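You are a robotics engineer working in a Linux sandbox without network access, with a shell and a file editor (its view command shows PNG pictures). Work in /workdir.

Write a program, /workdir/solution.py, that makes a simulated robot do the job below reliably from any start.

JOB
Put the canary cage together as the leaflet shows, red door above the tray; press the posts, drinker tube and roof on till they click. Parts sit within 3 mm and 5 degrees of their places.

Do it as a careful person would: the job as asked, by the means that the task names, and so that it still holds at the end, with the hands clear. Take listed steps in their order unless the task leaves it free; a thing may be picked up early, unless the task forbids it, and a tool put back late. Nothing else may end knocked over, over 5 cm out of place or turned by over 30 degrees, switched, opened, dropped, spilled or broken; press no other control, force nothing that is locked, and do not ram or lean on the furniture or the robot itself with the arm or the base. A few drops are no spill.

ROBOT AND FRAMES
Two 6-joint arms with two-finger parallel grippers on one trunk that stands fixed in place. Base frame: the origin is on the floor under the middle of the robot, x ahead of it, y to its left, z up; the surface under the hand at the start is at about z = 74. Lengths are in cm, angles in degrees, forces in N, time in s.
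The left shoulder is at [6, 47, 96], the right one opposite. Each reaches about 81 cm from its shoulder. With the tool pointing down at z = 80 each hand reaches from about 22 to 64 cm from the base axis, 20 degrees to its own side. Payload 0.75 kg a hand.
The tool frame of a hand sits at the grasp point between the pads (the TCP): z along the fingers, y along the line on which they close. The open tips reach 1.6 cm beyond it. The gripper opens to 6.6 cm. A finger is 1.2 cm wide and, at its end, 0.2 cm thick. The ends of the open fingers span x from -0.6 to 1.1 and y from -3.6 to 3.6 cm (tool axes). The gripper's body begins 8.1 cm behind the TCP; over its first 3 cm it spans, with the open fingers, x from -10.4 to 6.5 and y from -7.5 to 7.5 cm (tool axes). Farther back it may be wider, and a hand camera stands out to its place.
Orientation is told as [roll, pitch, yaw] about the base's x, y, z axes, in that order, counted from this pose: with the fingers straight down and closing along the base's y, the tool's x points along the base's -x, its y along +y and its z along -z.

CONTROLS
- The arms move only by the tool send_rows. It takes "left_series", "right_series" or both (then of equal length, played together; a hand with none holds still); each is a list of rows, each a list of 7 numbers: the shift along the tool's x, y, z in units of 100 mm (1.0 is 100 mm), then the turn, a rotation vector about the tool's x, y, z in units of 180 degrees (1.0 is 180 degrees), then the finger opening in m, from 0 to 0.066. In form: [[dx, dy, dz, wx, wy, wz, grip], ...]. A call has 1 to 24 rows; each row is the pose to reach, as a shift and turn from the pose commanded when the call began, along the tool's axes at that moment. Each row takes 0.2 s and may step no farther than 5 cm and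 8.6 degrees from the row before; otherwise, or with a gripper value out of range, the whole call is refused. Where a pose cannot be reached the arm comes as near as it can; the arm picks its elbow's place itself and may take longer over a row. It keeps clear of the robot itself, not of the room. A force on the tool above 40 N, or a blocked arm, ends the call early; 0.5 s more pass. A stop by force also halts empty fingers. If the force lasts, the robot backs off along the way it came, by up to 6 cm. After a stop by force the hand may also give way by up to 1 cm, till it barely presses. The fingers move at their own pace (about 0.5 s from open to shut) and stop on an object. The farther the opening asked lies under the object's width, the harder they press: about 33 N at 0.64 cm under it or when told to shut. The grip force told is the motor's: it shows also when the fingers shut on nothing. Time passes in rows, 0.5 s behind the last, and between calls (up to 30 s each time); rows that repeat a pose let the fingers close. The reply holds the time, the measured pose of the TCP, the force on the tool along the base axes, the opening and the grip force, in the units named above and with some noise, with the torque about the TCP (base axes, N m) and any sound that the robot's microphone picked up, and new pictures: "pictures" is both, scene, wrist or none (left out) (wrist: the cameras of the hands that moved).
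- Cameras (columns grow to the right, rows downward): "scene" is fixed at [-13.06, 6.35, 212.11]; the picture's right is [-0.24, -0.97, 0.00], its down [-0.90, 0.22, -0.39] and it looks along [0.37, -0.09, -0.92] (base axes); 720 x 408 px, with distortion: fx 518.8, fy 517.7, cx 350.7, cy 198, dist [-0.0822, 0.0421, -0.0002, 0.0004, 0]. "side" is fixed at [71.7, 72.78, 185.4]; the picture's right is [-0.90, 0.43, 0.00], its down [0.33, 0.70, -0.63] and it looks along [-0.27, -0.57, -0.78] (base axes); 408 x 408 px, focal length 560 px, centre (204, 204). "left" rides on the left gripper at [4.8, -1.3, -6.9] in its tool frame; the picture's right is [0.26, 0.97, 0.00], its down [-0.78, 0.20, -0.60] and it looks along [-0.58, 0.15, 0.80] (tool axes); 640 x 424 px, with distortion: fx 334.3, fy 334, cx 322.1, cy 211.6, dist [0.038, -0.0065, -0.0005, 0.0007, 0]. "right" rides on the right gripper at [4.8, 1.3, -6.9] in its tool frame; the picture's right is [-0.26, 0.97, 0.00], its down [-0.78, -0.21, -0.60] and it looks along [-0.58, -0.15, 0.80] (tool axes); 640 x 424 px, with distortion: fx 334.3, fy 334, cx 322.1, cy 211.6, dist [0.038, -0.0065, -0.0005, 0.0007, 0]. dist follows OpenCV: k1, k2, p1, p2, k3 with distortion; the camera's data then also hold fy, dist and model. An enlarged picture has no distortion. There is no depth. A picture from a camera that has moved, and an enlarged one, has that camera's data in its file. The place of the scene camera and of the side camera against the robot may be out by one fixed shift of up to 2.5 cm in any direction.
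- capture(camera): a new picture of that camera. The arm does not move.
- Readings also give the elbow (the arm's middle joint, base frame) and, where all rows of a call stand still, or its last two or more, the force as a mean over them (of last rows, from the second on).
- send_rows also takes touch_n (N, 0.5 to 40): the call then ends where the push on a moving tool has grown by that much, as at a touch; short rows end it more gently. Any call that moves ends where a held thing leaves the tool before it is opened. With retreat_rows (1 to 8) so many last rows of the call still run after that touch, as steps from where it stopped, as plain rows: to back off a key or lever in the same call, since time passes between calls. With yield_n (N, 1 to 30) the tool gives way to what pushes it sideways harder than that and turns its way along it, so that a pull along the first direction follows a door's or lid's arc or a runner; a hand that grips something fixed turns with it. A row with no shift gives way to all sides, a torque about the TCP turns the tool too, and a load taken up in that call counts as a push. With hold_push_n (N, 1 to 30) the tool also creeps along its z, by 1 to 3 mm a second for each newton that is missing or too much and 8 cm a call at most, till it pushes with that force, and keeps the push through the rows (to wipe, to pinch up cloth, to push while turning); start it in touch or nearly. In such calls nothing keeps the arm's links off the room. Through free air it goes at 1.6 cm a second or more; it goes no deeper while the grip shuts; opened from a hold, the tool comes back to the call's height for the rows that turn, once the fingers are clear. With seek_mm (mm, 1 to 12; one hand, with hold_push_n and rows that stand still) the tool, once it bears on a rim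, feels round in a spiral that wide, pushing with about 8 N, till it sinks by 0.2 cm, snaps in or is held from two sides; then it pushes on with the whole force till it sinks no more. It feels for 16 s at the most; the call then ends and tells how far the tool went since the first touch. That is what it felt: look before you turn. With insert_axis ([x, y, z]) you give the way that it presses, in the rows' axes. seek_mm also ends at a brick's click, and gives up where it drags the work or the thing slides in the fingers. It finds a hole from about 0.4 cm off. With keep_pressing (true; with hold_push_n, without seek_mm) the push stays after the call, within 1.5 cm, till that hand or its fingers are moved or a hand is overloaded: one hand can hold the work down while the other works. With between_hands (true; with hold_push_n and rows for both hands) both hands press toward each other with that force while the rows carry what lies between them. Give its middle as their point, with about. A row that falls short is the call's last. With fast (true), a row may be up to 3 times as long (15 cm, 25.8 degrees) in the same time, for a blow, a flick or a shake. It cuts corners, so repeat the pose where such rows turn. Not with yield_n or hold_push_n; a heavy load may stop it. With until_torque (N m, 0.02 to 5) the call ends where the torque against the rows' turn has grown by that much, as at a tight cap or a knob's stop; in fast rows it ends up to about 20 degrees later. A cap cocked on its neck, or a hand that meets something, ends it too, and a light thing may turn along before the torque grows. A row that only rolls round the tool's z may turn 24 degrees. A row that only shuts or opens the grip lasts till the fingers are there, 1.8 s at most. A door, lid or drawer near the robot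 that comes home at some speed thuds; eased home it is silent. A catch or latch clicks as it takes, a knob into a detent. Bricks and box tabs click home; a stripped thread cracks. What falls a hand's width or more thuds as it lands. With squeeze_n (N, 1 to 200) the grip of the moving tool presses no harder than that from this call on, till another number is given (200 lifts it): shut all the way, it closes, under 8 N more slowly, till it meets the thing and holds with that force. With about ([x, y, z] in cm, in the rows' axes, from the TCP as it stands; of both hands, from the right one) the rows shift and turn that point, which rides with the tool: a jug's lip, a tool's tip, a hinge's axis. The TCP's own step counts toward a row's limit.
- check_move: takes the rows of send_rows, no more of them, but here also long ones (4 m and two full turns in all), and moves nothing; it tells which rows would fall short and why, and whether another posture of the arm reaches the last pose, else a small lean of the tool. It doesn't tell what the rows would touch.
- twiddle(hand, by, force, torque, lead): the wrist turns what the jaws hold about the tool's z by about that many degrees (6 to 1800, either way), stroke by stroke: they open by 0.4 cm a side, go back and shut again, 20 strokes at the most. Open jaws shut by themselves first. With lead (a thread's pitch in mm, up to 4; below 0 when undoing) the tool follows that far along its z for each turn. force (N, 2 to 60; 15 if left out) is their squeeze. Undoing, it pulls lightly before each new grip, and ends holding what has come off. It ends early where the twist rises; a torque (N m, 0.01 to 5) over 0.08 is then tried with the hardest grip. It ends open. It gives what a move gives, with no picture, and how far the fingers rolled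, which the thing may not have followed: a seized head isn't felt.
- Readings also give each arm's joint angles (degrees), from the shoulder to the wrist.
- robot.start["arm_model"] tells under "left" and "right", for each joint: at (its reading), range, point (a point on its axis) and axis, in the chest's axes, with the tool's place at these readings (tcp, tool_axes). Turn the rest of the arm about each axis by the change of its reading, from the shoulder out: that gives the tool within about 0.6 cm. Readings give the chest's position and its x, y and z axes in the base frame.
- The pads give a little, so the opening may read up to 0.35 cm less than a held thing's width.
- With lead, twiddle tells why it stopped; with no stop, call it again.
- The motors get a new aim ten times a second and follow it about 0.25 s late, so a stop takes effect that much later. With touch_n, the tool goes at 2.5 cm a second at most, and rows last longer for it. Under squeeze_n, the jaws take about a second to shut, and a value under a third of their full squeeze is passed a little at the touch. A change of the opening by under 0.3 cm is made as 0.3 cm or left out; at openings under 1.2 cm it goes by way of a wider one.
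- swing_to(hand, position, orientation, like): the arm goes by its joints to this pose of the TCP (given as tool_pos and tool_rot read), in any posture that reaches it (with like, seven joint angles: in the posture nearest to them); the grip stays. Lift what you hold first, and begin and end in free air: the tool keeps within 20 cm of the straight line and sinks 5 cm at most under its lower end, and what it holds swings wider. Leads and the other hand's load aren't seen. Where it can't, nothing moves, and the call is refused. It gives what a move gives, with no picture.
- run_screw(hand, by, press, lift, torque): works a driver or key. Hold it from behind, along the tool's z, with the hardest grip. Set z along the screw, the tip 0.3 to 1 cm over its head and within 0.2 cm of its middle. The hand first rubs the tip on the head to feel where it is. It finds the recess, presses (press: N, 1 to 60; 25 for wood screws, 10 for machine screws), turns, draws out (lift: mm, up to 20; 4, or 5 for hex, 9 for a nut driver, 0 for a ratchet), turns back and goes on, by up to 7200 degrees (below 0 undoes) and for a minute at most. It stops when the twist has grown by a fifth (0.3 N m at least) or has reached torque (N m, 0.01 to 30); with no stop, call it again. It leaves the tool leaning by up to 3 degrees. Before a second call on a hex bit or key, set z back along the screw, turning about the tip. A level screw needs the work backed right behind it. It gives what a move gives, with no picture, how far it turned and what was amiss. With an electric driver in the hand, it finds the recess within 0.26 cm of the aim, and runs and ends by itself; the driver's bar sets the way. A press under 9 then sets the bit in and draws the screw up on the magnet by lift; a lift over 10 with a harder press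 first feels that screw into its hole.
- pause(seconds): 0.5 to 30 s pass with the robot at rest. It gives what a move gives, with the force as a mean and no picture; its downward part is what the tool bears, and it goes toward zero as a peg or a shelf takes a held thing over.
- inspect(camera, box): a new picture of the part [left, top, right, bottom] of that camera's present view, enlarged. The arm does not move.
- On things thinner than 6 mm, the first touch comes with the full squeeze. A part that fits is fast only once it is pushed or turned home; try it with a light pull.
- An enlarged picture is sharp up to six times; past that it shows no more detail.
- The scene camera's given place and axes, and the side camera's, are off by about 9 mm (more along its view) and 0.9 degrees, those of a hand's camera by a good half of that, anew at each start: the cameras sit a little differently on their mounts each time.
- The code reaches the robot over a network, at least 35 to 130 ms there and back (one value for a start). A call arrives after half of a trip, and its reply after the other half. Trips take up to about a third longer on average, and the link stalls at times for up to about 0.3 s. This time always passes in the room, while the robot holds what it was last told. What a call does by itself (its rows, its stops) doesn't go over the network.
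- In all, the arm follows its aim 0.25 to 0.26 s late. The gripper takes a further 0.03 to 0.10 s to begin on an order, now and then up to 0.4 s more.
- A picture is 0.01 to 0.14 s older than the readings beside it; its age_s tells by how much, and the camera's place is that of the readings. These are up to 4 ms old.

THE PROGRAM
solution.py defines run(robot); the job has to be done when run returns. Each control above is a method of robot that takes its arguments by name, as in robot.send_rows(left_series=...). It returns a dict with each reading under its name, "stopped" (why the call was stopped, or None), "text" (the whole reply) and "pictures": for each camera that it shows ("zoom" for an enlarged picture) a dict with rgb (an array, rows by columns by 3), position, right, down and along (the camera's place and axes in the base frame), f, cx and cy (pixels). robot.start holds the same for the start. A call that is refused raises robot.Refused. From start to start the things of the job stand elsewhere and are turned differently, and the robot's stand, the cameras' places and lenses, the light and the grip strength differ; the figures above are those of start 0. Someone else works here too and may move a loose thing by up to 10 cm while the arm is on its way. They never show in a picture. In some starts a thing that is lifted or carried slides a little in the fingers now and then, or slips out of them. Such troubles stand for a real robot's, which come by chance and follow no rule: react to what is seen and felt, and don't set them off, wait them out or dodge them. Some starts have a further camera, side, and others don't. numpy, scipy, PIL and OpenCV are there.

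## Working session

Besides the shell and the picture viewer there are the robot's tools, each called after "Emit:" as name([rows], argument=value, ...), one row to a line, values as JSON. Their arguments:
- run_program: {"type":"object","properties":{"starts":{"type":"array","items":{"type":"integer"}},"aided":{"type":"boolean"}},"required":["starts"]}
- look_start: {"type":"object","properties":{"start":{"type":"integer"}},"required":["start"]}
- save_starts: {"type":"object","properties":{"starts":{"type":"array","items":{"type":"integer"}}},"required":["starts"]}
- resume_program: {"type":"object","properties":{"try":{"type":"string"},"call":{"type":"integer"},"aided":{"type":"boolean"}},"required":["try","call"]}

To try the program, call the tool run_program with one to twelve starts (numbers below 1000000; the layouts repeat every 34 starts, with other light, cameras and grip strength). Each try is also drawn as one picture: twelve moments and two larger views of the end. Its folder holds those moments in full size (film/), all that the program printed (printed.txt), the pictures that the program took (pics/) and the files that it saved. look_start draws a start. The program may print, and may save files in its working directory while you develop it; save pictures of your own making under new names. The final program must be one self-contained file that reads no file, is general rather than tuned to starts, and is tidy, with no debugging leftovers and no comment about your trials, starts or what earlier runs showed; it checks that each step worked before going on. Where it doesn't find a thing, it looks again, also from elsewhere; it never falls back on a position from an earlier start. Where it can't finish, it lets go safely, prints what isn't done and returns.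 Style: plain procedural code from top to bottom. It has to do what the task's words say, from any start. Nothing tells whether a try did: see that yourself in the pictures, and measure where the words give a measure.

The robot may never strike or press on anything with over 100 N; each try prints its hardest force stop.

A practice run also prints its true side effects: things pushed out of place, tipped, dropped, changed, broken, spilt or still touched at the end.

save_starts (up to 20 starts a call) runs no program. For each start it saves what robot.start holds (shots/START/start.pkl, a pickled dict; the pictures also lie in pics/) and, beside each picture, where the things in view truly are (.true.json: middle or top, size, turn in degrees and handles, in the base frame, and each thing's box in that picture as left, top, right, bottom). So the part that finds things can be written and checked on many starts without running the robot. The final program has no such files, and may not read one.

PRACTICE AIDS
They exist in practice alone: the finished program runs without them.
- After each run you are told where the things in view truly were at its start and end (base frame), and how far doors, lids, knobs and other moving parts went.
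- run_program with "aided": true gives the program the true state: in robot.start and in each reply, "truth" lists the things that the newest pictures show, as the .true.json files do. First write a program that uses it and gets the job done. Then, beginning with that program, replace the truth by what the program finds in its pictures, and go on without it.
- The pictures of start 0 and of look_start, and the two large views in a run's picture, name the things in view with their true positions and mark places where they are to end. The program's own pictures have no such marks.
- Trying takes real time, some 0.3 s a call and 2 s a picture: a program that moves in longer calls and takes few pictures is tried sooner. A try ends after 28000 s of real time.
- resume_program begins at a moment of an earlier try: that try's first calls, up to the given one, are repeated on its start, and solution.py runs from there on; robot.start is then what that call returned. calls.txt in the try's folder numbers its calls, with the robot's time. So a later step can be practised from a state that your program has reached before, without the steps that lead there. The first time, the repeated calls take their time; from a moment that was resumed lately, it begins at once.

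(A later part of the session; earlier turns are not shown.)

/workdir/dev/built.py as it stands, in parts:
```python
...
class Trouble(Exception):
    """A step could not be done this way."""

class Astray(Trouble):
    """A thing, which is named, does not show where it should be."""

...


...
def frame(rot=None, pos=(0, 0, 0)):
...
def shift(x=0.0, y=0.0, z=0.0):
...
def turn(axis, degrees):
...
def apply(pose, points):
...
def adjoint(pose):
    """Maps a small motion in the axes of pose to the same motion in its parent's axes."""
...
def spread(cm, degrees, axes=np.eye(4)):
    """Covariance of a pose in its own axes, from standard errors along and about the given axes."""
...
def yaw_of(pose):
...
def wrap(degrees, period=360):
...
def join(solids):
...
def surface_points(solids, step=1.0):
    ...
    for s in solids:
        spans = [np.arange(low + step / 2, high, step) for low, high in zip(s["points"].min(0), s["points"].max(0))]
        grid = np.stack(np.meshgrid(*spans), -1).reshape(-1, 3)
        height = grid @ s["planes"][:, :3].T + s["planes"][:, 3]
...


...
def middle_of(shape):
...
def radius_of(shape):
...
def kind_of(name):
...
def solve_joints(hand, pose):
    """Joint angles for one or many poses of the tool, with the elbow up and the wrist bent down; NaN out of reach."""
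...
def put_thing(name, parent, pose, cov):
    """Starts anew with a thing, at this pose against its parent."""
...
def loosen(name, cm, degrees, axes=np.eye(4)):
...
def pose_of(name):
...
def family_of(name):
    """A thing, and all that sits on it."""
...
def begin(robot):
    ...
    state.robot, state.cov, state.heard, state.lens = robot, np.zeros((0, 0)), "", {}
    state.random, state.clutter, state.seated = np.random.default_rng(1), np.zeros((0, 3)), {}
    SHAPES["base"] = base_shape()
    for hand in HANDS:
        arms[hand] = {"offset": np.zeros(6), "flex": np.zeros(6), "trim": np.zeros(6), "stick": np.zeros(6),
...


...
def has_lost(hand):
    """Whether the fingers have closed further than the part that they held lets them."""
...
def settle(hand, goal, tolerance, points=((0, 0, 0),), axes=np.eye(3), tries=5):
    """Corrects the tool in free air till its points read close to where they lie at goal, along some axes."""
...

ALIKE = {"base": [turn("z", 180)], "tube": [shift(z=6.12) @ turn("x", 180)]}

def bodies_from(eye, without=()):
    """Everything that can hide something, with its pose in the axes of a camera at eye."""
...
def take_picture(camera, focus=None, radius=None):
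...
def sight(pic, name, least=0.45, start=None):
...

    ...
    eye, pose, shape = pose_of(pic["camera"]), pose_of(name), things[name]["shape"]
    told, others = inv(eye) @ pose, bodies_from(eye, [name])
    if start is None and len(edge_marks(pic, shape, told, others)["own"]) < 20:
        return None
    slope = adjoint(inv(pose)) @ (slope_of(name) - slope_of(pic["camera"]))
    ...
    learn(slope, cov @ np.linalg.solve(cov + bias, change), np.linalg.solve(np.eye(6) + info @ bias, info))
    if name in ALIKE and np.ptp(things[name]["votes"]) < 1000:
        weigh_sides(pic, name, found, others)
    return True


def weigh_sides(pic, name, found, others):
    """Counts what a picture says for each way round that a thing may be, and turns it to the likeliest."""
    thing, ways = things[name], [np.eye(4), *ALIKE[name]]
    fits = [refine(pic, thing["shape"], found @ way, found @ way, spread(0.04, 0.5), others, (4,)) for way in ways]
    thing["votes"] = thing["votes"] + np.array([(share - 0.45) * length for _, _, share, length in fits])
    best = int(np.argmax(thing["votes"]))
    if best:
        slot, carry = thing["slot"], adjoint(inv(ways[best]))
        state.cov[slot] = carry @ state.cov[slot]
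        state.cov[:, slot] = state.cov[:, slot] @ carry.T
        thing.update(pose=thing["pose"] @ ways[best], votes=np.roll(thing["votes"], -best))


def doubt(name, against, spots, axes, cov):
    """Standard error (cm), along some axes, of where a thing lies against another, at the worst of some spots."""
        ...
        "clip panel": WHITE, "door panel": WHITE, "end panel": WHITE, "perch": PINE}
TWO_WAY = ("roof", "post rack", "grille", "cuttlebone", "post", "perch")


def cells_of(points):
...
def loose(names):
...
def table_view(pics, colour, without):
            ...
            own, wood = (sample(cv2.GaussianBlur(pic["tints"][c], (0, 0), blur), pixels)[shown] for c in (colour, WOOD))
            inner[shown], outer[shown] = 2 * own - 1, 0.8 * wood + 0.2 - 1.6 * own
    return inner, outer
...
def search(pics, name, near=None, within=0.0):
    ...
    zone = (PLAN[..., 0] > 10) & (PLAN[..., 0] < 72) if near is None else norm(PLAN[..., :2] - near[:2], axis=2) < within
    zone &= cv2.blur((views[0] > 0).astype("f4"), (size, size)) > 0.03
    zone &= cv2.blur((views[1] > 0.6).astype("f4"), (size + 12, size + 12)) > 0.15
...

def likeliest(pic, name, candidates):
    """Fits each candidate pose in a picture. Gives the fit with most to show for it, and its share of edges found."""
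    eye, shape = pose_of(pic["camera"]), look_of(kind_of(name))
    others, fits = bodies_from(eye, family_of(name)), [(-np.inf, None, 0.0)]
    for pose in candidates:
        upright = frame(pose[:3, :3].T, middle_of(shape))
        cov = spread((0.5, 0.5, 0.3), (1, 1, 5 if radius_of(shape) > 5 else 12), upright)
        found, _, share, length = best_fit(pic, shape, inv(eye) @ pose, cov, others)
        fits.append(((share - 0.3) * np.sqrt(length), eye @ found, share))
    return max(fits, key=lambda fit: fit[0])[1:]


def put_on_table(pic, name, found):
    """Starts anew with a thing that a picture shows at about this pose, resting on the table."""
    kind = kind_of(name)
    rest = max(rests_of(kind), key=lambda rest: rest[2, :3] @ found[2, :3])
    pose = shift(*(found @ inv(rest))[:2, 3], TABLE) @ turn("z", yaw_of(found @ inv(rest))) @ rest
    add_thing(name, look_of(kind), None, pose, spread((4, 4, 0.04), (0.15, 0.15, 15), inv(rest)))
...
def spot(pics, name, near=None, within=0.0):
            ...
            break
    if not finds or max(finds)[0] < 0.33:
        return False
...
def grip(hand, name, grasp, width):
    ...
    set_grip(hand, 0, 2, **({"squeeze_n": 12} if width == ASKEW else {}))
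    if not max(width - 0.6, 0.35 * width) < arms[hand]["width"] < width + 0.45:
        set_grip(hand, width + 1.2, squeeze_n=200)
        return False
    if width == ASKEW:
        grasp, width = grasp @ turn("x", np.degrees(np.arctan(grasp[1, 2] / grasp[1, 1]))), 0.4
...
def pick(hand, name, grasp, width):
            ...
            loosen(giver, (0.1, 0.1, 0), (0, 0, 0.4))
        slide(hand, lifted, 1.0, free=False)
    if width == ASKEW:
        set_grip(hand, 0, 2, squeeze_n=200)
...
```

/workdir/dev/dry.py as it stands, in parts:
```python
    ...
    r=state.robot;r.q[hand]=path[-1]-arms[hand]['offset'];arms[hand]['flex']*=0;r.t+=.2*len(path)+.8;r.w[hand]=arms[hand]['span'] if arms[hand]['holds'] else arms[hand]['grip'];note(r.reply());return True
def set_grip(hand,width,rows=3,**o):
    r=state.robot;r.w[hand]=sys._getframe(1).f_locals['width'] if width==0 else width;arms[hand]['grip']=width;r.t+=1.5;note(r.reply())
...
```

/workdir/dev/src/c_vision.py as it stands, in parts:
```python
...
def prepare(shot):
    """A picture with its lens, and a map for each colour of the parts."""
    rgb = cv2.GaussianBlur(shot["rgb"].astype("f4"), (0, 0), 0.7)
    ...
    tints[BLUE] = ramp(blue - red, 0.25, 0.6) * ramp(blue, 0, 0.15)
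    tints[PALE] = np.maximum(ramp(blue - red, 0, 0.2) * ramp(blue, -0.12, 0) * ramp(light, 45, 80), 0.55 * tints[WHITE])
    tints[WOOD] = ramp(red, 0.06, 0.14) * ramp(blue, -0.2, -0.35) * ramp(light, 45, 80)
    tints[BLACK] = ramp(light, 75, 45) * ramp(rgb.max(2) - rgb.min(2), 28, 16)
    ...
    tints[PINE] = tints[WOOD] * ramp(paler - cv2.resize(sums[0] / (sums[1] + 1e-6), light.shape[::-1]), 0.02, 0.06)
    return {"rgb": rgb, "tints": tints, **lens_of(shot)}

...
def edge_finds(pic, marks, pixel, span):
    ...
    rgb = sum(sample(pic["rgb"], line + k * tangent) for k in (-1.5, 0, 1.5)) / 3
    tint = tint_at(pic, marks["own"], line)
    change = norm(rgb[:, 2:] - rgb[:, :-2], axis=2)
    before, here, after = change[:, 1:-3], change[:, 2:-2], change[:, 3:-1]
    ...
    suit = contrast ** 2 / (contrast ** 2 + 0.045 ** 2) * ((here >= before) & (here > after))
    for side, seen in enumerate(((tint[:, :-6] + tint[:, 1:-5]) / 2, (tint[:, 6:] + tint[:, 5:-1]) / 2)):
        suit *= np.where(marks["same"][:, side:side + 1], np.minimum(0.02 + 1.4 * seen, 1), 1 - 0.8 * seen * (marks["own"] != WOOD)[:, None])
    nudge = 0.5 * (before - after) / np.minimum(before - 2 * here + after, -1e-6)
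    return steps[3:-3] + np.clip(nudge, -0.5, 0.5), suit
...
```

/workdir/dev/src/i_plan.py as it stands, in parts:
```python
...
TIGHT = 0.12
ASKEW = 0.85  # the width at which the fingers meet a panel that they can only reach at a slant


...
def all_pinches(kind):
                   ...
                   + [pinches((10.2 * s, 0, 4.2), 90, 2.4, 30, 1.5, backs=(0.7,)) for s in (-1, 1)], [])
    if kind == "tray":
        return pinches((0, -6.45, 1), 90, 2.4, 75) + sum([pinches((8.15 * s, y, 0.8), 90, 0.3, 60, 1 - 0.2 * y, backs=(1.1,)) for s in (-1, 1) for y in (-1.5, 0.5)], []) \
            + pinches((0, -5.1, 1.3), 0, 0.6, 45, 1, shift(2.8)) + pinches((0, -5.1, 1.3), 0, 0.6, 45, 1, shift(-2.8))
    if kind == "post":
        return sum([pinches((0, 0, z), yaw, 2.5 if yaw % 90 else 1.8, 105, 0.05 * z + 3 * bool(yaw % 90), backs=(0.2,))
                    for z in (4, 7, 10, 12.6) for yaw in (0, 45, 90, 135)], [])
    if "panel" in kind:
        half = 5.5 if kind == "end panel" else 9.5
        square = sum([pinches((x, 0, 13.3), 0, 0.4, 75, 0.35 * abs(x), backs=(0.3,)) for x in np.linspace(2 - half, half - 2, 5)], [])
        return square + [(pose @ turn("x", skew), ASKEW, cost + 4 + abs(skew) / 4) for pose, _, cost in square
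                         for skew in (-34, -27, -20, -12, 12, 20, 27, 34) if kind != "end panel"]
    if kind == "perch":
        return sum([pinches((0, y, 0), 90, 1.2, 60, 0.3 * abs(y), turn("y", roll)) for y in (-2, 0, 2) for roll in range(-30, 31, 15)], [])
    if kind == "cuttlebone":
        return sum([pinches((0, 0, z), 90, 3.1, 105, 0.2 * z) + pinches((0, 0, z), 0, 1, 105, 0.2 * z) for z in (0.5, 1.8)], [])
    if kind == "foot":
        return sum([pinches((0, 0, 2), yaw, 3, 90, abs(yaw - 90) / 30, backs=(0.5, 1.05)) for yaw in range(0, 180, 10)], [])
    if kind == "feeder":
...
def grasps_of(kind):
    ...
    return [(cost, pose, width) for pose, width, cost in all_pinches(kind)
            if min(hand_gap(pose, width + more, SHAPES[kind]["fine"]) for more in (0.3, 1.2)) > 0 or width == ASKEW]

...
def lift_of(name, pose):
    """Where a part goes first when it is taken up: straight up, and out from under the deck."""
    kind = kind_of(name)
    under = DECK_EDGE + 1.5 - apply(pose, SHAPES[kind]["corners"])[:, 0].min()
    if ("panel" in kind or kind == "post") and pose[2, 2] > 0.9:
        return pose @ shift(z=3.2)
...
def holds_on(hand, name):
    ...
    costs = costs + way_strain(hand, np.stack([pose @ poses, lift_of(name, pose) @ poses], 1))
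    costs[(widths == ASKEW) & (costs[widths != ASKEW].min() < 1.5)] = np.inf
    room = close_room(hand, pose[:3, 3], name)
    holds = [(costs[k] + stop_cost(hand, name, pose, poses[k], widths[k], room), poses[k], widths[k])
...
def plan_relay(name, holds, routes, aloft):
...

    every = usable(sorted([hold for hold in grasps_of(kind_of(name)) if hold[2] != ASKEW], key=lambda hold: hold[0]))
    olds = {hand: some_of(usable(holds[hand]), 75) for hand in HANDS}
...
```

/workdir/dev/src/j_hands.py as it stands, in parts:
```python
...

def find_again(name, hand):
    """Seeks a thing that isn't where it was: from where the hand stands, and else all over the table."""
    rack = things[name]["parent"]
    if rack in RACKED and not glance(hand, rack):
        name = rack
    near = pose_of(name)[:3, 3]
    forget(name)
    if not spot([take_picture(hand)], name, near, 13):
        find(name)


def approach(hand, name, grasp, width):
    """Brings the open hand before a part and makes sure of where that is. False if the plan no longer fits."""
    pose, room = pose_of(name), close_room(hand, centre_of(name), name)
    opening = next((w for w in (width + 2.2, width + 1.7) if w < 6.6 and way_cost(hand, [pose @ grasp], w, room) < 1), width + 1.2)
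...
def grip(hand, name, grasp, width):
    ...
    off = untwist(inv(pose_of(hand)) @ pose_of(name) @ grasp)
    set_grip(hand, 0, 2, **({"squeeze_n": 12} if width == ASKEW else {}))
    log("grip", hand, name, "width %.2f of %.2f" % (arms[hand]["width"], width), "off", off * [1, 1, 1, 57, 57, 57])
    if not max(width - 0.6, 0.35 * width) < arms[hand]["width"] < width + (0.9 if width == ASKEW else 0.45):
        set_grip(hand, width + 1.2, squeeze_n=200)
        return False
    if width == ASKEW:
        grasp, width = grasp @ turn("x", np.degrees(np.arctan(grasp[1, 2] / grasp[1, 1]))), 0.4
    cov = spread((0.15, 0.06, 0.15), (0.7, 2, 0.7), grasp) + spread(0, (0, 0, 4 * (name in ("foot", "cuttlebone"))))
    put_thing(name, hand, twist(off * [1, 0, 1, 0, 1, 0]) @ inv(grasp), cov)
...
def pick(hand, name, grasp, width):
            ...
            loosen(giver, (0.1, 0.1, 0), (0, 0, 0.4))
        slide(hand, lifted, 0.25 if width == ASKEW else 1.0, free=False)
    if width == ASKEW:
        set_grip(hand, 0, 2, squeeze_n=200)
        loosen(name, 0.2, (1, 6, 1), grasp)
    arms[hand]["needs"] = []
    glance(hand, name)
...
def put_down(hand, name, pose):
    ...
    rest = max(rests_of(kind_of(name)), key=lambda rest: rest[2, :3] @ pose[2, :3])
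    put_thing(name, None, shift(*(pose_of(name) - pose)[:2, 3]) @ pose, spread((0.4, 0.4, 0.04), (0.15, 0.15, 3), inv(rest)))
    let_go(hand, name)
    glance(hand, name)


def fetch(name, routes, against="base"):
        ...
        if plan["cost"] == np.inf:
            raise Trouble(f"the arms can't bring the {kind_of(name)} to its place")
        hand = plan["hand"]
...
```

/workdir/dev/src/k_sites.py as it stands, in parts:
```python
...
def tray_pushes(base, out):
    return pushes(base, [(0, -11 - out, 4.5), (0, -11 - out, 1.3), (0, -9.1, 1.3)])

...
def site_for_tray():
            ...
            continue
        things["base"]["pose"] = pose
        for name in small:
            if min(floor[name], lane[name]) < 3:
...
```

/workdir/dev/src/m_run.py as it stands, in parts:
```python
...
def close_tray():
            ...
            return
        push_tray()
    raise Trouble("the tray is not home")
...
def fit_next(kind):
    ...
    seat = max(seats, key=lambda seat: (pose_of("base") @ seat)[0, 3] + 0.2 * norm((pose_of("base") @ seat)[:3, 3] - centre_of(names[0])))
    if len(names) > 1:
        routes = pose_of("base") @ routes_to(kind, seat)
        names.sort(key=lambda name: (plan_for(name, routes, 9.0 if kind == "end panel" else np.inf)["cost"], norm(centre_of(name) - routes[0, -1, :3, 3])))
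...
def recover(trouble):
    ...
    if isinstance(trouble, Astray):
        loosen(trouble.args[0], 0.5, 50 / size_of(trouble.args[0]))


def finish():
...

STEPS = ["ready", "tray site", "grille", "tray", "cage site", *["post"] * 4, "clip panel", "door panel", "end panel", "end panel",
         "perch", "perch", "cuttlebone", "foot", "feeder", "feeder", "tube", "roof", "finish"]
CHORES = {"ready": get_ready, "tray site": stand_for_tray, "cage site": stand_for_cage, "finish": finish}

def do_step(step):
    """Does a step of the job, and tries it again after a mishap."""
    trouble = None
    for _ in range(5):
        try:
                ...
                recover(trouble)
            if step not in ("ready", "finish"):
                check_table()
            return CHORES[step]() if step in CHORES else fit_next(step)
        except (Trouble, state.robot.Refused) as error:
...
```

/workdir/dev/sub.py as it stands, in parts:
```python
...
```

```bash
cd /workdir/dev; cp -r src src_bak_2040; cat > e1.py <<'EOF'
from sub import *
# A
sub('a_geom','''        spans = [np.arange(low + step / 2, high, step) for low, high in zip(s["points"].min(0), s["points"].max(0))]
''','''        ends = zip(s["points"].min(0), s["points"].max(0))
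        spans = [np.linspace(low, high, 2 * int((high - low) / step) + 3)[1::2] for low, high in ends]
''')
# ASKEW out
sub('i_plan','''ASKEW = 0.85  # the width at which the fingers meet a panel that they can only reach at a slant
''','')
sub('i_plan','''        square = sum([pinches((x, 0, 13.3), 0, 0.4, 75, 0.35 * abs(x), backs=(0.3,)) for x in np.linspace(2 - half, half - 2, 5)], [])
        return square + [(pose @ turn("x", skew), ASKEW, cost + 4 + abs(skew) / 4) for pose, _, cost in square
                         for skew in (-34, -27, -20, -12, 12, 20, 27, 34) if kind != "end panel"]
''','''        return sum([pinches((x, 0, 13.3), 0, 0.4, 75, 0.35 * abs(x), backs=(0.3,)) for x in np.linspace(2 - half, half - 2, 5)], [])
''')
sub('i_plan',' > 0 or width == ASKEW]',' > 0]')
sub('i_plan','''    costs[(widths == ASKEW) & (costs[widths != ASKEW].min() < 1.5)] = np.inf
''','')
sub('i_plan','sorted([hold for hold in grasps_of(kind_of(name)) if hold[2] != ASKEW], key','sorted(grasps_of(kind_of(name)), key')
sub('j_hands','''set_grip(hand, 0, 2, **({"squeeze_n": 12} if width == ASKEW else {}))''','set_grip(hand, 0, 2)')
sub('j_hands','''< width + (0.9 if width == ASKEW else 0.45):
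        set_grip(hand, width + 1.2, squeeze_n=200)
        return False
    if width == ASKEW:
        grasp, width = grasp @ turn("x", np.degrees(np.arctan(grasp[1, 2] / grasp[1, 1]))), 0.4
''','''< width + 0.45:
        set_grip(hand, width + 1.2)
        return False
''')
sub('j_hands','''        slide(hand, lifted, 0.25 if width == ASKEW else 1.0, free=False)
    if width == ASKEW:
        set_grip(hand, 0, 2, squeeze_n=200)
        loosen(name, 0.2, (1, 6, 1), grasp)
''','''        slide(hand, lifted, 1.0, free=False)
''')
redef('f_motion','set_grip','''
def set_grip(hand, width, rows=3):
    arms[hand]["grip"] = float(np.clip(width, 0, 6.6))
    send(hand, [arms[hand]["aim"]] * rows)
''')
EOF
python e1.py; grep -n ASKEW src/*; grep -n "options" src/f_motion.py; ls dry | grep "_9.pkl" | tr '\n' ' '
cat > t1.py <<'EOF'
from dry import *
dv.log=lambda *a:0
for s in (1,11,15,18,23,25):
    F=glob.glob(f'/workdir/runs/027_start{s}/cp/*_s9.pkl')+glob.glob(f'dry/{s}_9.pkl')
    if not F: print(s,'none');continue
    restore(F[0]);state.robot=Fake();R=things['panel rack']['pose'].copy()
    routes=pose_of('base')@routes_to('clip panel',CLIP_SEAT)
    print(s,F[0][-22:],'rack',R[:2,3],'yaw %.0f'%yaw_of(R),'base',pose_of('base')[:2,3],'door',[round(holds_on(h,'door panel')[0][0],1) if holds_on(h,'door panel') else None for h in HANDS])
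    for tw in (-12,0,12):
        row=[]
        for d in (0,1,2,3,4,5,6,7):
            things['panel rack']['pose']=shift(-d)@R@turn('z',tw)
            H={h:holds_on(h,'clip panel') for h in HANDS}
            c=min([np.inf]+[f[0] for h in HANDS for f in seatings(h,'clip panel',routes,H[h])])
            row.append('%4.1f/%4.1f'%(min([np.inf]+[H[h][0][0] for h in HANDS if H[h]]),c))
        print('   ',tw,' '.join(row))
EOF
time python t1.py
```

```text
31:def send(hand, poses, **options):
46:        reply = note(state.robot.send_rows(**{hand + "_series": rows}, **options))
70:def follow(hand, path, free=True, press=None, hold=0, **options):
81:    done = send(hand, [tool_at(hand, q) for q in aims + aims[-1:] * hold], **options)
101:def slide(hand, goal, pace=1.5, **options):
105:    return follow(hand, path, **options)
0_9.pkl 10_9.pkl 11_9.pkl 12_9.pkl 13_9.pkl 14_9.pkl 15_9.pkl 16_9.pkl 17_9.pkl 18_9.pkl 19_9.pkl 1_9.pkl 20_9.pkl 21_9.pkl 22_9.pkl 23_9.pkl 24_9.pkl 25_9.pkl 26_9.pkl 28_9.pkl 29_9.pkl 2_9.pkl 30_9.pkl 31_9.pkl 32_9.pkl 33_9.pkl 3_9.pkl 4_9.pkl 5_9.pkl 6_9.pkl 7_9.pkl 8_9.pkl 9_9.pkl 1 dry/1_9.pkl rack [57.66 20.37] yaw -106 base [34. -2.] door [np.float64(1.1), None]
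    -12  inf/ inf  inf/ inf  inf/ inf  6.3/ inf  2.4/ inf  0.7/ 2.3  0.2/ 0.6  0.1/ 0.3
    0  inf/ inf  inf/ inf  1.7/ 1.7  0.4/ 0.4  0.3/ 0.3  0.2/ 0.3  0.2/ 0.3  0.1/ 0.3
    12  0.4/ 0.4  0.3/ 0.3  0.3/ 0.3  0.3/ 0.3  0.2/ 0.3  0.2/ 0.3  0.2/ 0.3  0.1/ 0.3
11 dry/11_9.pkl rack [60.6  34.97] yaw -96 base [36.  2.] door [np.float64(0.4), None]
    -12  7.8/ inf  2.0/ inf  0.6/ inf  0.2/ 1.9  0.1/ 0.5  0.1/ 0.3  0.1/ 0.3  0.1/ 0.3
    0  5.7/ inf  1.5/ 1.5  0.4/ 0.4  0.2/ 0.3  0.1/ 0.3  0.1/ 0.3  0.1/ 0.3  0.1/ 0.3
    12  0.3/ 0.3  0.3/ 0.3  0.2/ 0.3  0.2/ 0.3  0.1/ 0.3  0.1/ 0.3  0.1/ 0.3  0.1/ 0.3
15 rt15/cp/00522.3_s9.pkl rack [59.66 16.64] yaw -106 base [33.9  -2.01] door [None, None]
    -12  8.6/ inf  6.5/ inf  4.8/ inf  4.5/ inf  4.8/ inf  5.2/ inf  4.7/ inf  3.5/ inf
    0  inf/ inf  inf/ inf  inf/ inf  inf/ inf  inf/ inf  1.7/ 1.7  0.4/ 0.4  0.3/ 0.3
    12  7.2/ inf  3.2/ 4.9  1.2/ 1.2  0.4/ 0.4  0.3/ 0.3  0.3/ 0.3  0.3/ 0.3  0.2/ 0.3
18 rt18/cp/00647.1_s9.pkl rack [62.55 16.16] yaw -123 base [33.85 -1.94] door [None, None]
    -12  inf/ inf  7.3/ inf  6.6/ inf  6.8/ inf  7.2/ inf  inf/ inf  5.3/ inf  5.8/ inf
    0  inf/ inf  inf/ inf  7.6/ inf  5.6/ inf  5.3/ inf  5.6/ inf  6.6/ inf  6.3/ inf
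    12  inf/ inf  inf/ inf  inf/ inf  inf/ inf  inf/ inf  5.8/ inf  4.6/ inf  3.9/ inf
23 dry/23_9.pkl rack [65.3  15.55] yaw -94 base [34.  4.] door [None, None]
    -12  inf/ inf  inf/ inf  inf/ inf  inf/ inf  inf/ inf  inf/ inf  inf/ inf  inf/ inf
    0  inf/ inf  inf/ inf  inf/ inf  inf/ inf  inf/ inf  inf/ inf  5.3/ 8.7  2.6/ 3.8
    12  inf/ inf  4.6/ inf  3.3/ 9.0  2.6/ 4.6  1.7/ 2.8  0.7/ 0.7  0.3/ 0.3  0.3/ 0.3
25 rt25/cp/00600.7_s9.pkl rack [63.77 17.98] yaw -99 base [34.07  0.07] door [None, None]
    -12  inf/ inf  inf/ inf  inf/ inf  inf/ inf  inf/ inf  inf/ inf  inf/ inf  inf/ inf
    0  inf/ inf  inf/ inf  inf/ inf  inf/ inf  inf/ inf  inf/ inf  4.9/ 5.0  1.2/ 1.2
    12  inf/ inf  6.6/ inf  3.8/ 7.1  2.2/ 3.8  0.9/ 0.9  0.3/ 0.3  0.3/ 0.3  0.3/ 0.3
real	0m27.470s
user	0m28.450s
sys	0m0.136s
```

```bash
cd /workdir/dev; cat > t1.py <<'EOF'
from dry import *
dv.log=lambda *a:0
for s in (1,11,15,18,23,25):
    F=glob.glob(f'/workdir/runs/027_start{s}/cp/*_s9.pkl')+glob.glob(f'dry/{s}_9.pkl')
    restore(F[0]);state.robot=Fake();R=things['panel rack']['pose'].copy()
    routes=pose_of('base')@routes_to('clip panel',CLIP_SEAT)
    print(s,'rack',R[:2,3],'yaw %.0f'%yaw_of(R),'plan %.1f'%plan_for('clip panel',routes,9)['cost'],{n[:3]+n[-1]:['%.1f'%min([np.inf]+[x[0] for x in holds_on(h,n)]) for h in HANDS] for n in RACKED['panel rack']})
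    print('   near',{n:'%.1f'%plan_of(n).query(apply(R,SHAPES['panel rack']['cloud'])[:,:2])[0].min() for n in loose(things) if n!='panel rack' and norm(centre_of(n)-R[:3,3])<32})
    for tw in (0,8,16,24,32):
        row=[]
        for d in (0,1.5,3,4.5,6):
            things['panel rack']['pose']=shift(-d)@R@turn('z',tw)
            H={h:holds_on(h,'clip panel') for h in HANDS}
            c=min([np.inf]+[f[0] for h in HANDS for f in seatings(h,'clip panel',routes,H[h])])
            row.append('%4.1f'%c)
        print('   ',tw,' '.join(row))
EOF
time python t1.py
python - <<'EOF'
import sys;sys.path.insert(0,'/workdir/dev')
from dry import *
for s in range(34):
    d=[t for t in truth_of(s) if t['name']=='door panel']
    if d:
        d=d[0];n=turn('z',d['yaw'])[:2,1];print(s,'%.0f,%.0f/%.0f: %.0f'%(*d['centre'][:2],d['yaw'],(np.array(d['centre'][:2])-(6,47))@n-0.7),end=' | ')
EOF
```

```text
1 rack [57.66 20.37] yaw -106 plan inf {'end1': ['0.1', 'inf'], 'end2': ['0.1', 'inf'], 'dool': ['1.1', 'inf'], 'clil': ['inf', 'inf']}
   near {'post rack': '4.1', 'feeder 2': '20.2', 'foot': '14.3'}
    0  inf  3.5  0.4  0.3  0.3
    8  1.3  0.3  0.3  0.3  0.3
    16  0.3  0.3  0.3  0.3  0.3
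    24  0.3  0.3  0.3  0.3  0.3
    32  0.3  0.3  0.3  0.3  0.3
11 rack [60.6  34.97] yaw -96 plan inf {'end1': ['0.1', 'inf'], 'end2': ['0.1', 'inf'], 'dool': ['0.4', 'inf'], 'clil': ['5.7', 'inf']}
   near {'post rack': '3.6', 'feeder 2': '18.2', 'foot': '8.1', 'tube': '8.9'}
    0  inf  0.8  0.3  0.3  0.3
    8  0.4  0.3  0.3  0.3  0.3
    16  0.3  0.3  0.3  0.3  0.3
    24  0.3  0.3  0.3  0.3  0.3
    32  0.3  0.3  0.3  0.3  0.3
15 rack [59.66 16.64] yaw -106 plan inf {'end1': ['0.1', 'inf'], 'end2': ['0.3', '1.1'], 'dool': ['inf', 'inf'], 'clil': ['inf', 'inf']}
   near {'post rack': '8.0', 'foot': '17.2', 'tube': '21.7'}
    0  inf  inf  inf  3.4  0.4
    8  inf  9.5  1.3  0.3  0.3
    16  4.4  0.5  0.3  0.3  0.3
    24  0.3  0.3  0.3  0.3  0.3
    32  0.3  0.3  0.3  0.3  0.3
18 rack [62.55 16.16] yaw -123 plan inf {'end1': ['2.4', 'inf'], 'end2': ['4.4', '6.7'], 'dool': ['inf', 'inf'], 'clil': ['inf', 'inf']}
   near {'post rack': '5.4', 'foot': '5.4'}
    0  inf  inf  inf  inf  inf
    8  inf  inf  inf  inf  inf
    16  inf  inf  inf  inf  inf
    24  inf  inf  inf  inf  1.6
    32  inf  inf  4.7  0.6  0.3
23 rack [65.3  15.55] yaw -94 plan inf {'end1': ['0.3', 'inf'], 'end2': ['inf', 'inf'], 'dool': ['inf', 'inf'], 'clil': ['inf', 'inf']}
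   near {'post rack': '7.8'}
    0  inf  inf  inf  inf  8.7
    8  inf  inf  inf  4.2  0.7
    16  inf  5.1  2.6  0.4  0.3
    24  3.7  1.2  0.3  0.3  0.3
    32  0.7  0.3  0.3  0.3  0.3
25 rack [63.77 17.98] yaw -99 plan inf {'end1': ['0.2', 'inf'], 'end2': ['1.4', 'inf'], 'dool': ['inf', 'inf'], 'clil': ['inf', 'inf']}
   near {}
    0  inf  inf  inf  inf  5.0
    8  inf  inf  9.3  2.0  0.3
    16  inf  4.4  0.8  0.3  0.3
    24  3.1  0.4  0.3  0.3  0.3
    32  0.3  0.3  0.3  0.3  0.3
0 43,25/-91: 37 | 1 59,19/-107: 58 | 2 62,22/-86: 53 | 3 52,25/-66: 33 | 4 55,33/-96: 50 | 5 54,28/-101: 50 | 6 60,27/-61: 37 | 7 54,29/-93: 48 | 8 52,23/-100: 49 | 9 57,33/-84: 49 | 10 57,21/-82: 46 | 11 61,35/-96: 56 | 12 55,20/-100: 52 | 13 49,33/-104: 44 | 14 50,38/-82: 41 | 15 60,17/-106: 60 | 16 55,22/-90: 48 | 17 52,22/-83: 41 | 18 63,16/-123: 64 | 19 55,28/-96: 50 | 20 50,29/-87: 42 | 21 61,31/-68: 44 | 22 44,40/-89: 37 | 23 66,16/-94: 61 | 24 59,27/-113: 56 | 25 65,18/-99: 62 | 26 53,32/-90: 46 | 27 50,21/-108: 49 | 28 49,33/-92: 43 | 29 47,29/-106: 44 | 30 49,31/-102: 45 | 31 56,23/-103: 54 | 32 49,33/-91: 42 | 33 58,26/-92: 52 | 
real	0m37.645s
user	0m40.887s
sys	0m0.064s
```

```bash
cd /workdir/dev; cat > e2.py <<'EOF'
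from sub import *
# options no longer needed
sub('f_motion','def send(hand, poses, **options):','def send(hand, poses):')
sub('f_motion','send_rows(**{hand + "_series": rows}, **options))','send_rows(**{hand + "_series": rows}))')
sub('f_motion','hold=0, **options):','hold=0):')
sub('f_motion','aims[-1:] * hold], **options)','aims[-1:] * hold])')
sub('f_motion','def slide(hand, goal, pace=1.5, **options):','def slide(hand, goal, pace=1.5, free=True):')
sub('f_motion','return follow(hand, path, **options)','return follow(hand, path, free)')
sub('a_geom','''class Astray(Trouble):''','''class OutOfReach(Trouble):
    """A part, which is named, can't be brought to its place as things stand."""

    def __str__(self):
        return f"the arms can't bring the {kind_of(self.args[0])} to its place"


class Astray(Trouble):''')
sub('j_hands','''raise Trouble(f"the arms can't bring the {kind_of(name)} to its place")''','raise OutOfReach(name)')

# E: washed-out colours
sub('c_vision','''    """A picture with its lens, and a map for each colour of the parts."""''','''    """A picture with its lens, a map for each colour of the parts, and a second one that allows for glare."""''')
sub('c_vision','''    tints[PALE] = np.maximum(ramp(blue - red, 0, 0.2) * ramp(blue, -0.12, 0) * ramp(light, 45, 80), 0.55 * tints[WHITE])
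''','''    bluish = ramp(blue - red, 0, 0.2) * ramp(blue, -0.12, 0) * ramp(light, 45, 80)
    tints[PALE] = np.maximum(bluish, 0.55 * tints[WHITE])
''')
sub('c_vision','''    return {"rgb": rgb, "tints": tints, **lens_of(shot)}''','''    faded = list(tints)
    faded[GREEN] = np.maximum(tints[GREEN], 0.6 * ramp(red, -0.03, -0.1) * ramp(blue, 0.03, -0.02) * ramp(light, 130, 180))
    faded[BLUE] = np.maximum(tints[BLUE], 0.6 * bluish)
    return {"rgb": rgb, "tints": tints, "faded": faded, **lens_of(shot)}''')
redef('c_vision','tint_at','''
def tints_beside(maps, own, line):
    """Along lines of pixels: how much of its own colour lies just before each place, and just after it."""
    tint = np.zeros(line.shape[:2], "f4")
    for colour in np.unique(own):
        tint[own == colour] = sample(maps[colour], line[own == colour])
    return (tint[:, :-6] + tint[:, 1:-5]) / 2, (tint[:, 6:] + tint[:, 5:-1]) / 2
''')
sub('c_vision','''    tint = tint_at(pic, marks["own"], line)
''','')
sub('c_vision','''    for side, seen in enumerate(((tint[:, :-6] + tint[:, 1:-5]) / 2, (tint[:, 6:] + tint[:, 5:-1]) / 2)):
        suit *= np.where(marks["same"][:, side:side + 1], np.minimum(0.02 + 1.4 * seen, 1), 1 - 0.8 * seen * (marks["own"] != WOOD)[:, None])
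''','''    sides = zip(marks["same"].T, tints_beside(pic["faded"], marks["own"], line), tints_beside(pic["tints"], marks["own"], line))
    for same, faded, clear in sides:
        suit *= np.where(same[:, None], np.minimum(0.02 + 1.4 * faded, 1), 1 - 0.8 * clear * (marks["own"] != WOOD)[:, None])
''')
sub('g_look','''    told, others = inv(eye) @ pose, bodies_from(eye, [name])
    if start is None and len''','''    told, others = inv(eye) @ pose, bodies_from(eye, [name])
    least = min(least, 0.27) if name in state.faint else least
    if start is None and len''')
sub('e_belief','''np.zeros((0, 3)), {}
''','''np.zeros((0, 3)), {}
    state.faint, state.rack_swing = set(), None
''')
redef('j_hands','find_again','''
def find_again(name, hand):
    """Seeks a thing that doesn't show: from where the hand stands, and else all over the table.

    If it turns up in its old place, it only shows faintly from here, and less is asked of the next looks."""
    rack = things[name]["parent"]
    sought = rack if rack in RACKED and not glance(hand, rack) else name
    before = pose_of(name)
    forget(sought)
    if not spot([take_picture(hand)], sought, pose_of(sought)[:3, 3], 13):
        find(sought)
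    if gap(before, pose_of(name))[0] < 1.5:
        state.faint.add(name)
''')

# D: survey
sub('h_survey','''(size, size)) > 0.03''','''(size, size)) > min(0.03, 35 / size ** 2)''')
sub('h_survey','''            inner[shown], outer[shown] = 2 * own - 1''','''            own = own ** 3 if colour in (PALE, BLUE) else own
            inner[shown], outer[shown] = 2 * own - 1''')
sub('h_survey','max(finds)[0] < 0.33','max(finds)[0] < 0.42')
redef('h_survey','likeliest','''
def likeliest(pic, name, candidates):
    """Fits each candidate pose in a picture, then the look-alikes of the best.

    Gives the fit with most to show for it, and its share of edges found."""
    eye, shape = pose_of(pic["camera"]), look_of(kind_of(name))
    others = bodies_from(eye, family_of(name))

    def fitted(pose):
        upright = frame(pose[:3, :3].T, middle_of(shape))
        cov = spread((0.5, 0.5, 0.3), (1, 1, 5 if radius_of(shape) > 5 else 12), upright)
        found, _, share, length = best_fit(pic, shape, inv(eye) @ pose, cov, others)
        return (share - 0.3) * np.sqrt(length), eye @ found, share

    best = max(map(fitted, candidates), key=lambda fit: fit[0])
    return max([best] + [fitted(best[1] @ way) for way in LOOK_ALIKES.get(kind_of(name), ())], key=lambda fit: fit[0])[1:]
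''')
sub('h_survey','''TWO_WAY = ("roof", "post rack", "grille", "cuttlebone", "post", "perch")
''','''TWO_WAY = ("roof", "post rack", "grille", "cuttlebone", "post", "perch")
LOOK_ALIKES = {"post rack": [shift(y=5), shift(y=-5)], "feeder": [FLIPS["feeder"]], "tray": [shift(y=2) @ turn("z", 180)]}
''')
sub('g_look','''ALIKE = {"base": [turn("z", 180)], "tube": [shift(z=6.12) @ turn("x", 180)]}''',
 '''FLIPS = {"base": turn("z", 180), "tube": shift(z=6.12) @ turn("x", 180), "feeder": shift(y=-0.8) @ turn("z", 180)}''')
sub('g_look','''    if name in ALIKE and np.ptp(things[name]["votes"]) < 1000:''','''    if kind_of(name) in FLIPS and things[name]["votes"] < SURE:''')
sub('g_look','''FLIPS = {''','''SURE = 1000
FLIPS = {''')
redef('g_look','weigh_sides','''
def weigh_sides(pic, name, found, others):
    """Counts what a picture says for and against the way round that a thing is thought to be, and turns it if need be."""
    thing, flip = things[name], FLIPS[kind_of(name)]
    fits = [refine(pic, thing["shape"], pose, pose, spread(0.04, 0.5), others, (4,)) for pose in (found, found @ flip)]
    kept, flipped = ((share - 0.45) * length for _, _, share, length in fits)
    thing["votes"] += kept - flipped
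    log("   votes", name, "%.0f" % thing["votes"])
    if thing["votes"] < 0:
        slot, carry = thing["slot"], adjoint(inv(flip))
        state.cov[slot] = carry @ state.cov[slot]
        state.cov[:, slot] = state.cov[:, slot] @ carry.T
        thing.update(pose=thing["pose"] @ flip, votes=-thing["votes"])
''')
# F
sub('h_survey','''    kind = kind_of(name)
    rest = max(rests_of(kind), key=lambda rest: rest[2, :3] @ found[2, :3])
''','''    kind, known = kind_of(name), name == "base" and "tray" in state.seated
    if known and gap(found, pose_of(name))[1] > 90:
        found = found @ FLIPS[name]
    rest = max(rests_of(kind), key=lambda rest: rest[2, :3] @ found[2, :3])
''')
sub('h_survey','''inv(rest)))
    for part in left_in(name):
        forget(part)''','''inv(rest)))
    things[name]["votes"] = SURE * known
    for part in left_in(name):
        forget(part)''')

# B: tray
sub('k_sites','[(0, -11 - out, 4.5), (0, -11 - out, 1.3), (0, -9.1, 1.3)]','[(0, -11 - out, 4.5), (0, -11 - out, 0.9), (0, -9.1, 0.9)]')
redef('l_seat','push_tray','''
def tray_out():
    """Sees how far the tray stands out of its place: about where it is thought to be, or else all along its slot."""
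    home = SEATS["tray"][0]
    for pose, within in ((things["tray"]["pose"], 0.8), (home @ shift(y=-4), 3)):
        put_thing("tray", "base", pose, spread((0.1, within, 0.06), 0.4))
        knob, along = apply(pose_of("tray"), [(0, -6.4, 1)]), pose_of("base")[:3, 1:2].T
        if True in measure(["tray", "base"], "base", knob, 10 + within, 0.07, HANDS, along)["tray"]:
            log("tray out", home[1, 3] - things["tray"]["pose"][1, 3], true_error("tray"))
            return home[1, 3] - things["tray"]["pose"][1, 3]
    raise Astray("tray")


def close_tray():
    """Pushes the tray in by its knob, till the base gives way a little, and looks whether it is home."""
    for _ in range(4):
        out = tray_out()
        if out < 0.17:
            return
        push("tray", tray_pushes(pose_of("base"), out))
        put_thing("tray", "base", SEATS["tray"][0], spread(0.2, 0.4))
    raise Trouble("the tray is not home")
''')
sub('l_seat','''    if kind == "tray":
        push_tray()
    if kind == "cuttlebone":
        right_cuttlebone()
    if kind not in ("post", "tube", "roof") and not is_seated(job):
''','''    if kind == "cuttlebone":
        right_cuttlebone()
    if not (tray_out() < 10.5 if kind == "tray" else kind in ("post", "tube", "roof") or is_seated(job)):
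''')
import re
s=open('src/m_run.py').read();s=re.sub(r'def close_tray\(\):.*?\n\n\n','',s,1,re.S);open('src/m_run.py','w').write(s)

# C: the rack
redef('j_hands','pick','''
def take_hold(hand, name, grasp, width):
    """Grips a part where it is. False if that has to be planned anew."""
    ready, off = approach(hand, name, grasp, width)
    if not ready:
        return False
    settle(hand, pose_of(name) @ off, 0.25)
    slide(hand, pose_of(name) @ grasp, 1.2)
    settle(hand, pose_of(name) @ grasp, 0.15, tries=2)
    if grip(hand, name, grasp, width):
        return True
    slide(hand, pose_of(name) @ off)
    loosen(name, 0.6, 8)
    return False


def pick(hand, name, grasp, width):
    """Takes a part up, or from the other hand. False if that has to be planned anew."""
    giver = things[name]["parent"]
    if not take_hold(hand, name, grasp, width):
        return False
    if giver in HANDS:
        let_go(giver, name)
    else:
        if giver in things:
            loosen(giver, (0.1, 0.1, 0), (0, 0, 0.4))
        slide(hand, lift_of(name, pose_of(name)) @ inv(things[name]["pose"]), 1.0, free=False)
    arms[hand]["needs"] = []
    glance(hand, name)
    return True
''')
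open('src/j_hands.py','a').write('''

def empty_hands():
    for hand in HANDS:
        if arms[hand]["holds"] and not has_lost(hand):
            fetch(arms[hand]["holds"], None)
''')
open('src/k_sites.py','a').write('''

# ---------------------------------------------------------------- bringing the panels within reach

def rack_along(pivot, angle):
    """The poses through which the panel rack goes as it swings about a point on its long axis."""
    steps = np.linspace(0, angle, int(abs(angle) / 4) + 2)
    return np.array([pose_of("panel rack") @ shift(pivot) @ turn("z", step) @ shift(-pivot) for step in steps])


def rack_handle(pivot, angle):
    """The best hold by which to swing the rack: (cost, hand, the end panel farther from the pivot, grasp, width)."""
    name = "end panel 1" if pivot > 0 else "end panel 2"
    way = rack_along(pivot, angle) @ things[name]["pose"]
    options = [(cost + way_strain(hand, way @ grasp), hand, name, grasp, width) for hand in HANDS
               if things[name]["parent"] == "panel rack" for cost, grasp, width in holds_on(hand, name)]
    return min(options, key=lambda option: option[0], default=(np.inf,))


def swing_rack(pivot, angle):
    """Drags the rack round by an end panel, which stays in its slot."""
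    rack, floor = things["panel rack"], np.vstack([apply(pose, SHAPES["panel rack"]["cloud"]) for pose in rack_along(pivot, angle)])
    state.keep_free = np.vstack([state.keep_free, floor])
    make_room(floor, 1.5)
    for _ in range(4):
        cost, *handle = rack_handle(pivot, angle)
        if cost < np.inf and take_hold(*handle):
            break
    else:
        raise Trouble("the panel rack can't be moved")
    hand, name = handle[:2]
    way, tool = rack_along(pivot, angle), inv(pose_of("panel rack")) @ pose_of(hand)
    put_thing(name, "panel rack", tool @ things[name]["pose"], spread((0.8, 0.05, 0.04), (2, 0.2, 0.3)))
    arms[hand]["holds"] = None
    follow(hand, list(np.linspace(*solve_joints(hand, way[:2] @ tool), 3)[1:]) + list(solve_joints(hand, way[2:] @ tool)), False)
    rack["pose"] = way[-1]
    loosen("panel rack", (0.8, 0.6, 0), (0, 0, 4))
    let_go(hand, name)
    measure(["panel rack", *left_in("panel rack")], "base", [centre_of(name), centre_of("panel rack")], 17, 0.25, [hand])


def bring_rack_near(name):
    """Swings the rack, no farther than it takes, if a panel in it is out of easy reach."""
    rack, routes = things["panel rack"], pose_of("base") @ routes_to(name, SEATS[name][0])
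    others = [plan_of(other) for other in loose(things) if other != "panel rack" and other not in SMALL]
    now, best = rack["pose"], (np.inf, 0, 0)
    for pivot, angle in [(0, 0)] + [(s * pivot, s * angle) for angle in range(8, 45, 6) for pivot in (10, 7, 14) for s in (1, -1)]:
        cost = (1.5 + abs(angle) / 12 + abs(abs(pivot) - 10) / 6) * bool(angle)
        if cost < best[0]:
            rack["pose"] = goal = rack_along(pivot, angle)[-1]
            cost += min([np.inf] + [found[0] for hand in HANDS for found in seatings(hand, name, routes, holds_on(hand, name))])
            rack["pose"] = now
            if angle and cost < best[0]:
                near = min(cloud.query(apply(goal, SHAPES["panel rack"]["cloud"])[:, :2])[0].min() for cloud in others)
                cost += 3 * max(2 - near, 0) + 0.3 * rack_handle(pivot, angle)[0]
            best = min(best, (cost, pivot, angle))
    log("rack", best)
    if best[2]:
        state.rack_home = state.rack_home or (now, best[1])
        swing_rack(*best[1:])


def put_rack_back():
    """Swings the rack back to about where it stood."""
    for part in (0.9, 0.65, 0.45) if state.rack_home else ():
        home, pivot = state.rack_home
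        angle = part * wrap(yaw_of(home) - yaw_of(pose_of("panel rack")))
        log("rack back", gap(home, pose_of("panel rack")))
        if np.greater(gap(home, pose_of("panel rack")), (3.2, 20)).any() and rack_handle(pivot, angle)[0] < 3:
            swing_rack(pivot, angle)
''')
sub('e_belief','state.rack_swing','state.rack_home')
sub('m_run','''    if len(names) > 1:
''','''    if kind in ("clip panel", "door panel") and things[kind]["parent"] == "panel rack":
        bring_rack_near(kind)
    if len(names) > 1:
''')
sub('m_run','''"grille", "tray", "cage site", *["post"] * 4, "clip panel", "door panel", "end panel", "end panel",
         "perch",''','''"grille", "tray", "tray home", "cage site", *["post"] * 4, "clip panel", "door panel", "rack",
         "end panel", "end panel", "perch",''')
sub('m_run','''"cage site": stand_for_cage, "finish": finish}''','''"tray home": close_tray, "cage site": stand_for_cage,
          "rack": put_rack_back, "finish": finish}''')
sub('m_run','''    trouble = None
    for _ in range(5):''','''    trouble, state.faint = None, set()
    for _ in range(5):''')
sub('m_run','''            if step not in ("ready", "finish"):
                check_table()
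''','''            if trouble and step != "ready" or step not in ("ready", "tray home", "rack", "finish"):
                check_table()
            if isinstance(trouble, OutOfReach) and step in ("grille", "tray"):
                empty_hands()
                stand_for_tray()
''')
sub('m_run','''        loosen(trouble.args[0], 0.5, 50 / size_of(trouble.args[0]))
''','''        loosen(trouble.args[0], 0.5, 50 / size_of(trouble.args[0]))
        state.faint.add(trouble.args[0])
''')
# G
sub('k_sites','''        things["base"]["pose"] = pose
''','''        things["base"]["pose"] = pose = shift(-0.3 if pose is now else -1) @ pose
''')
EOF
python e2.py; grep -n "ALIKE" src/*; sed -n '/^def site_for_tray/,/^def make_room/p' src/k_sites.py | head -50
```

```text
src/h_survey.py:11:LOOK_ALIKES = {"post rack": [shift(y=5), shift(y=-5)], "feeder": [FLIPS["feeder"]], "tray": [shift(y=2) @ turn("z", 180)]}
src/h_survey.py:142:    return max([best] + [fitted(best[1] @ way) for way in LOOK_ALIKES.get(kind_of(name), ())], key=lambda fit: fit[0])[1:]
def site_for_tray():
    """The pose of the base at which the grille can be laid in and the tray slid in with least ado."""
    now, parts, small = pose_of("base"), loose(("grille", "tray")), movable()
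    holds = {(name, hand): holds_on(hand, name) for name in parts for hand in HANDS}
    options = []
    for pose in [now] + [shift(x, y, TABLE) @ turn("z", yaw) for x, y, yaw in
                         itertools.product(range(30, 49, 3), range(-18, 13, 3), range(120, 271, 15))]:
        cost = 0 if pose is now else 2 + gap(now, pose)[0] / 20 + gap(now, pose)[1] / 200 + abs(wrap(yaw_of(pose) + 90)) / 200
        if on_table(apply(pose, [(0, -13, 0)])) and (pose is now or on_table(apply(pose, FLOOR_PLAN))):
            options.append((cost + min(way_strain(hand, tray_pushes(pose, 8.2)).min() for hand in HANDS), len(options), pose))
    clouds = {name: plan_of(name) for name in loose(things) if name != "base"}
    best, kept = (np.inf, None), {name: thing.copy() for name, thing in things.items()}
    for cost, _, pose in sorted(options):
        if cost > best[0] - 0.5:
            break
        floor, lane = ({name: cloud.query(apply(pose, points)[:, :2])[0].min() for name, cloud in clouds.items()}
                       for points in (FLOOR_PLAN, TRAY_LANE))
        if any(pose is not now and floor[name] < 1.5 or name not in parts and lane[name] < 1.5 for name in clouds if name not in small):
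            continue
        things["base"]["pose"] = pose = shift(-0.3 if pose is now else -1) @ pose
        for name in small:
            if min(floor[name], lane[name]) < 3:
                cost += 2.5 if name == "cuttlebone" else 0.5
                forget(name)
        cost += best_push("tray", tray_pushes(pose, 8.2))[0]
        for name in parts:
            routes = pose @ routes_to(name, SEATS[name][0])
            cost += cost < best[0] and min([9] + [found[0] for hand in HANDS for found in seatings(hand, name, routes, holds[name, hand])])
        best = min(best, (cost, pose), key=lambda option: option[0])
        for name, thing in kept.items():
            things[name].update(thing)
    log("tray site cost", best[0])
    if best[1] is None:
        raise Trouble("there is no room to slide the tray in")
    return best[1]


def make_room(points, wide):/workdir/dev/e2.py:163: DeprecationWarning: 'count' is passed as positional argument
  s=open('src/m_run.py').read();s=re.sub(r'def close_tray\(\):.*?\n\n\n','',s,1,re.S);open('src/m_run.py','w').write(s)
```

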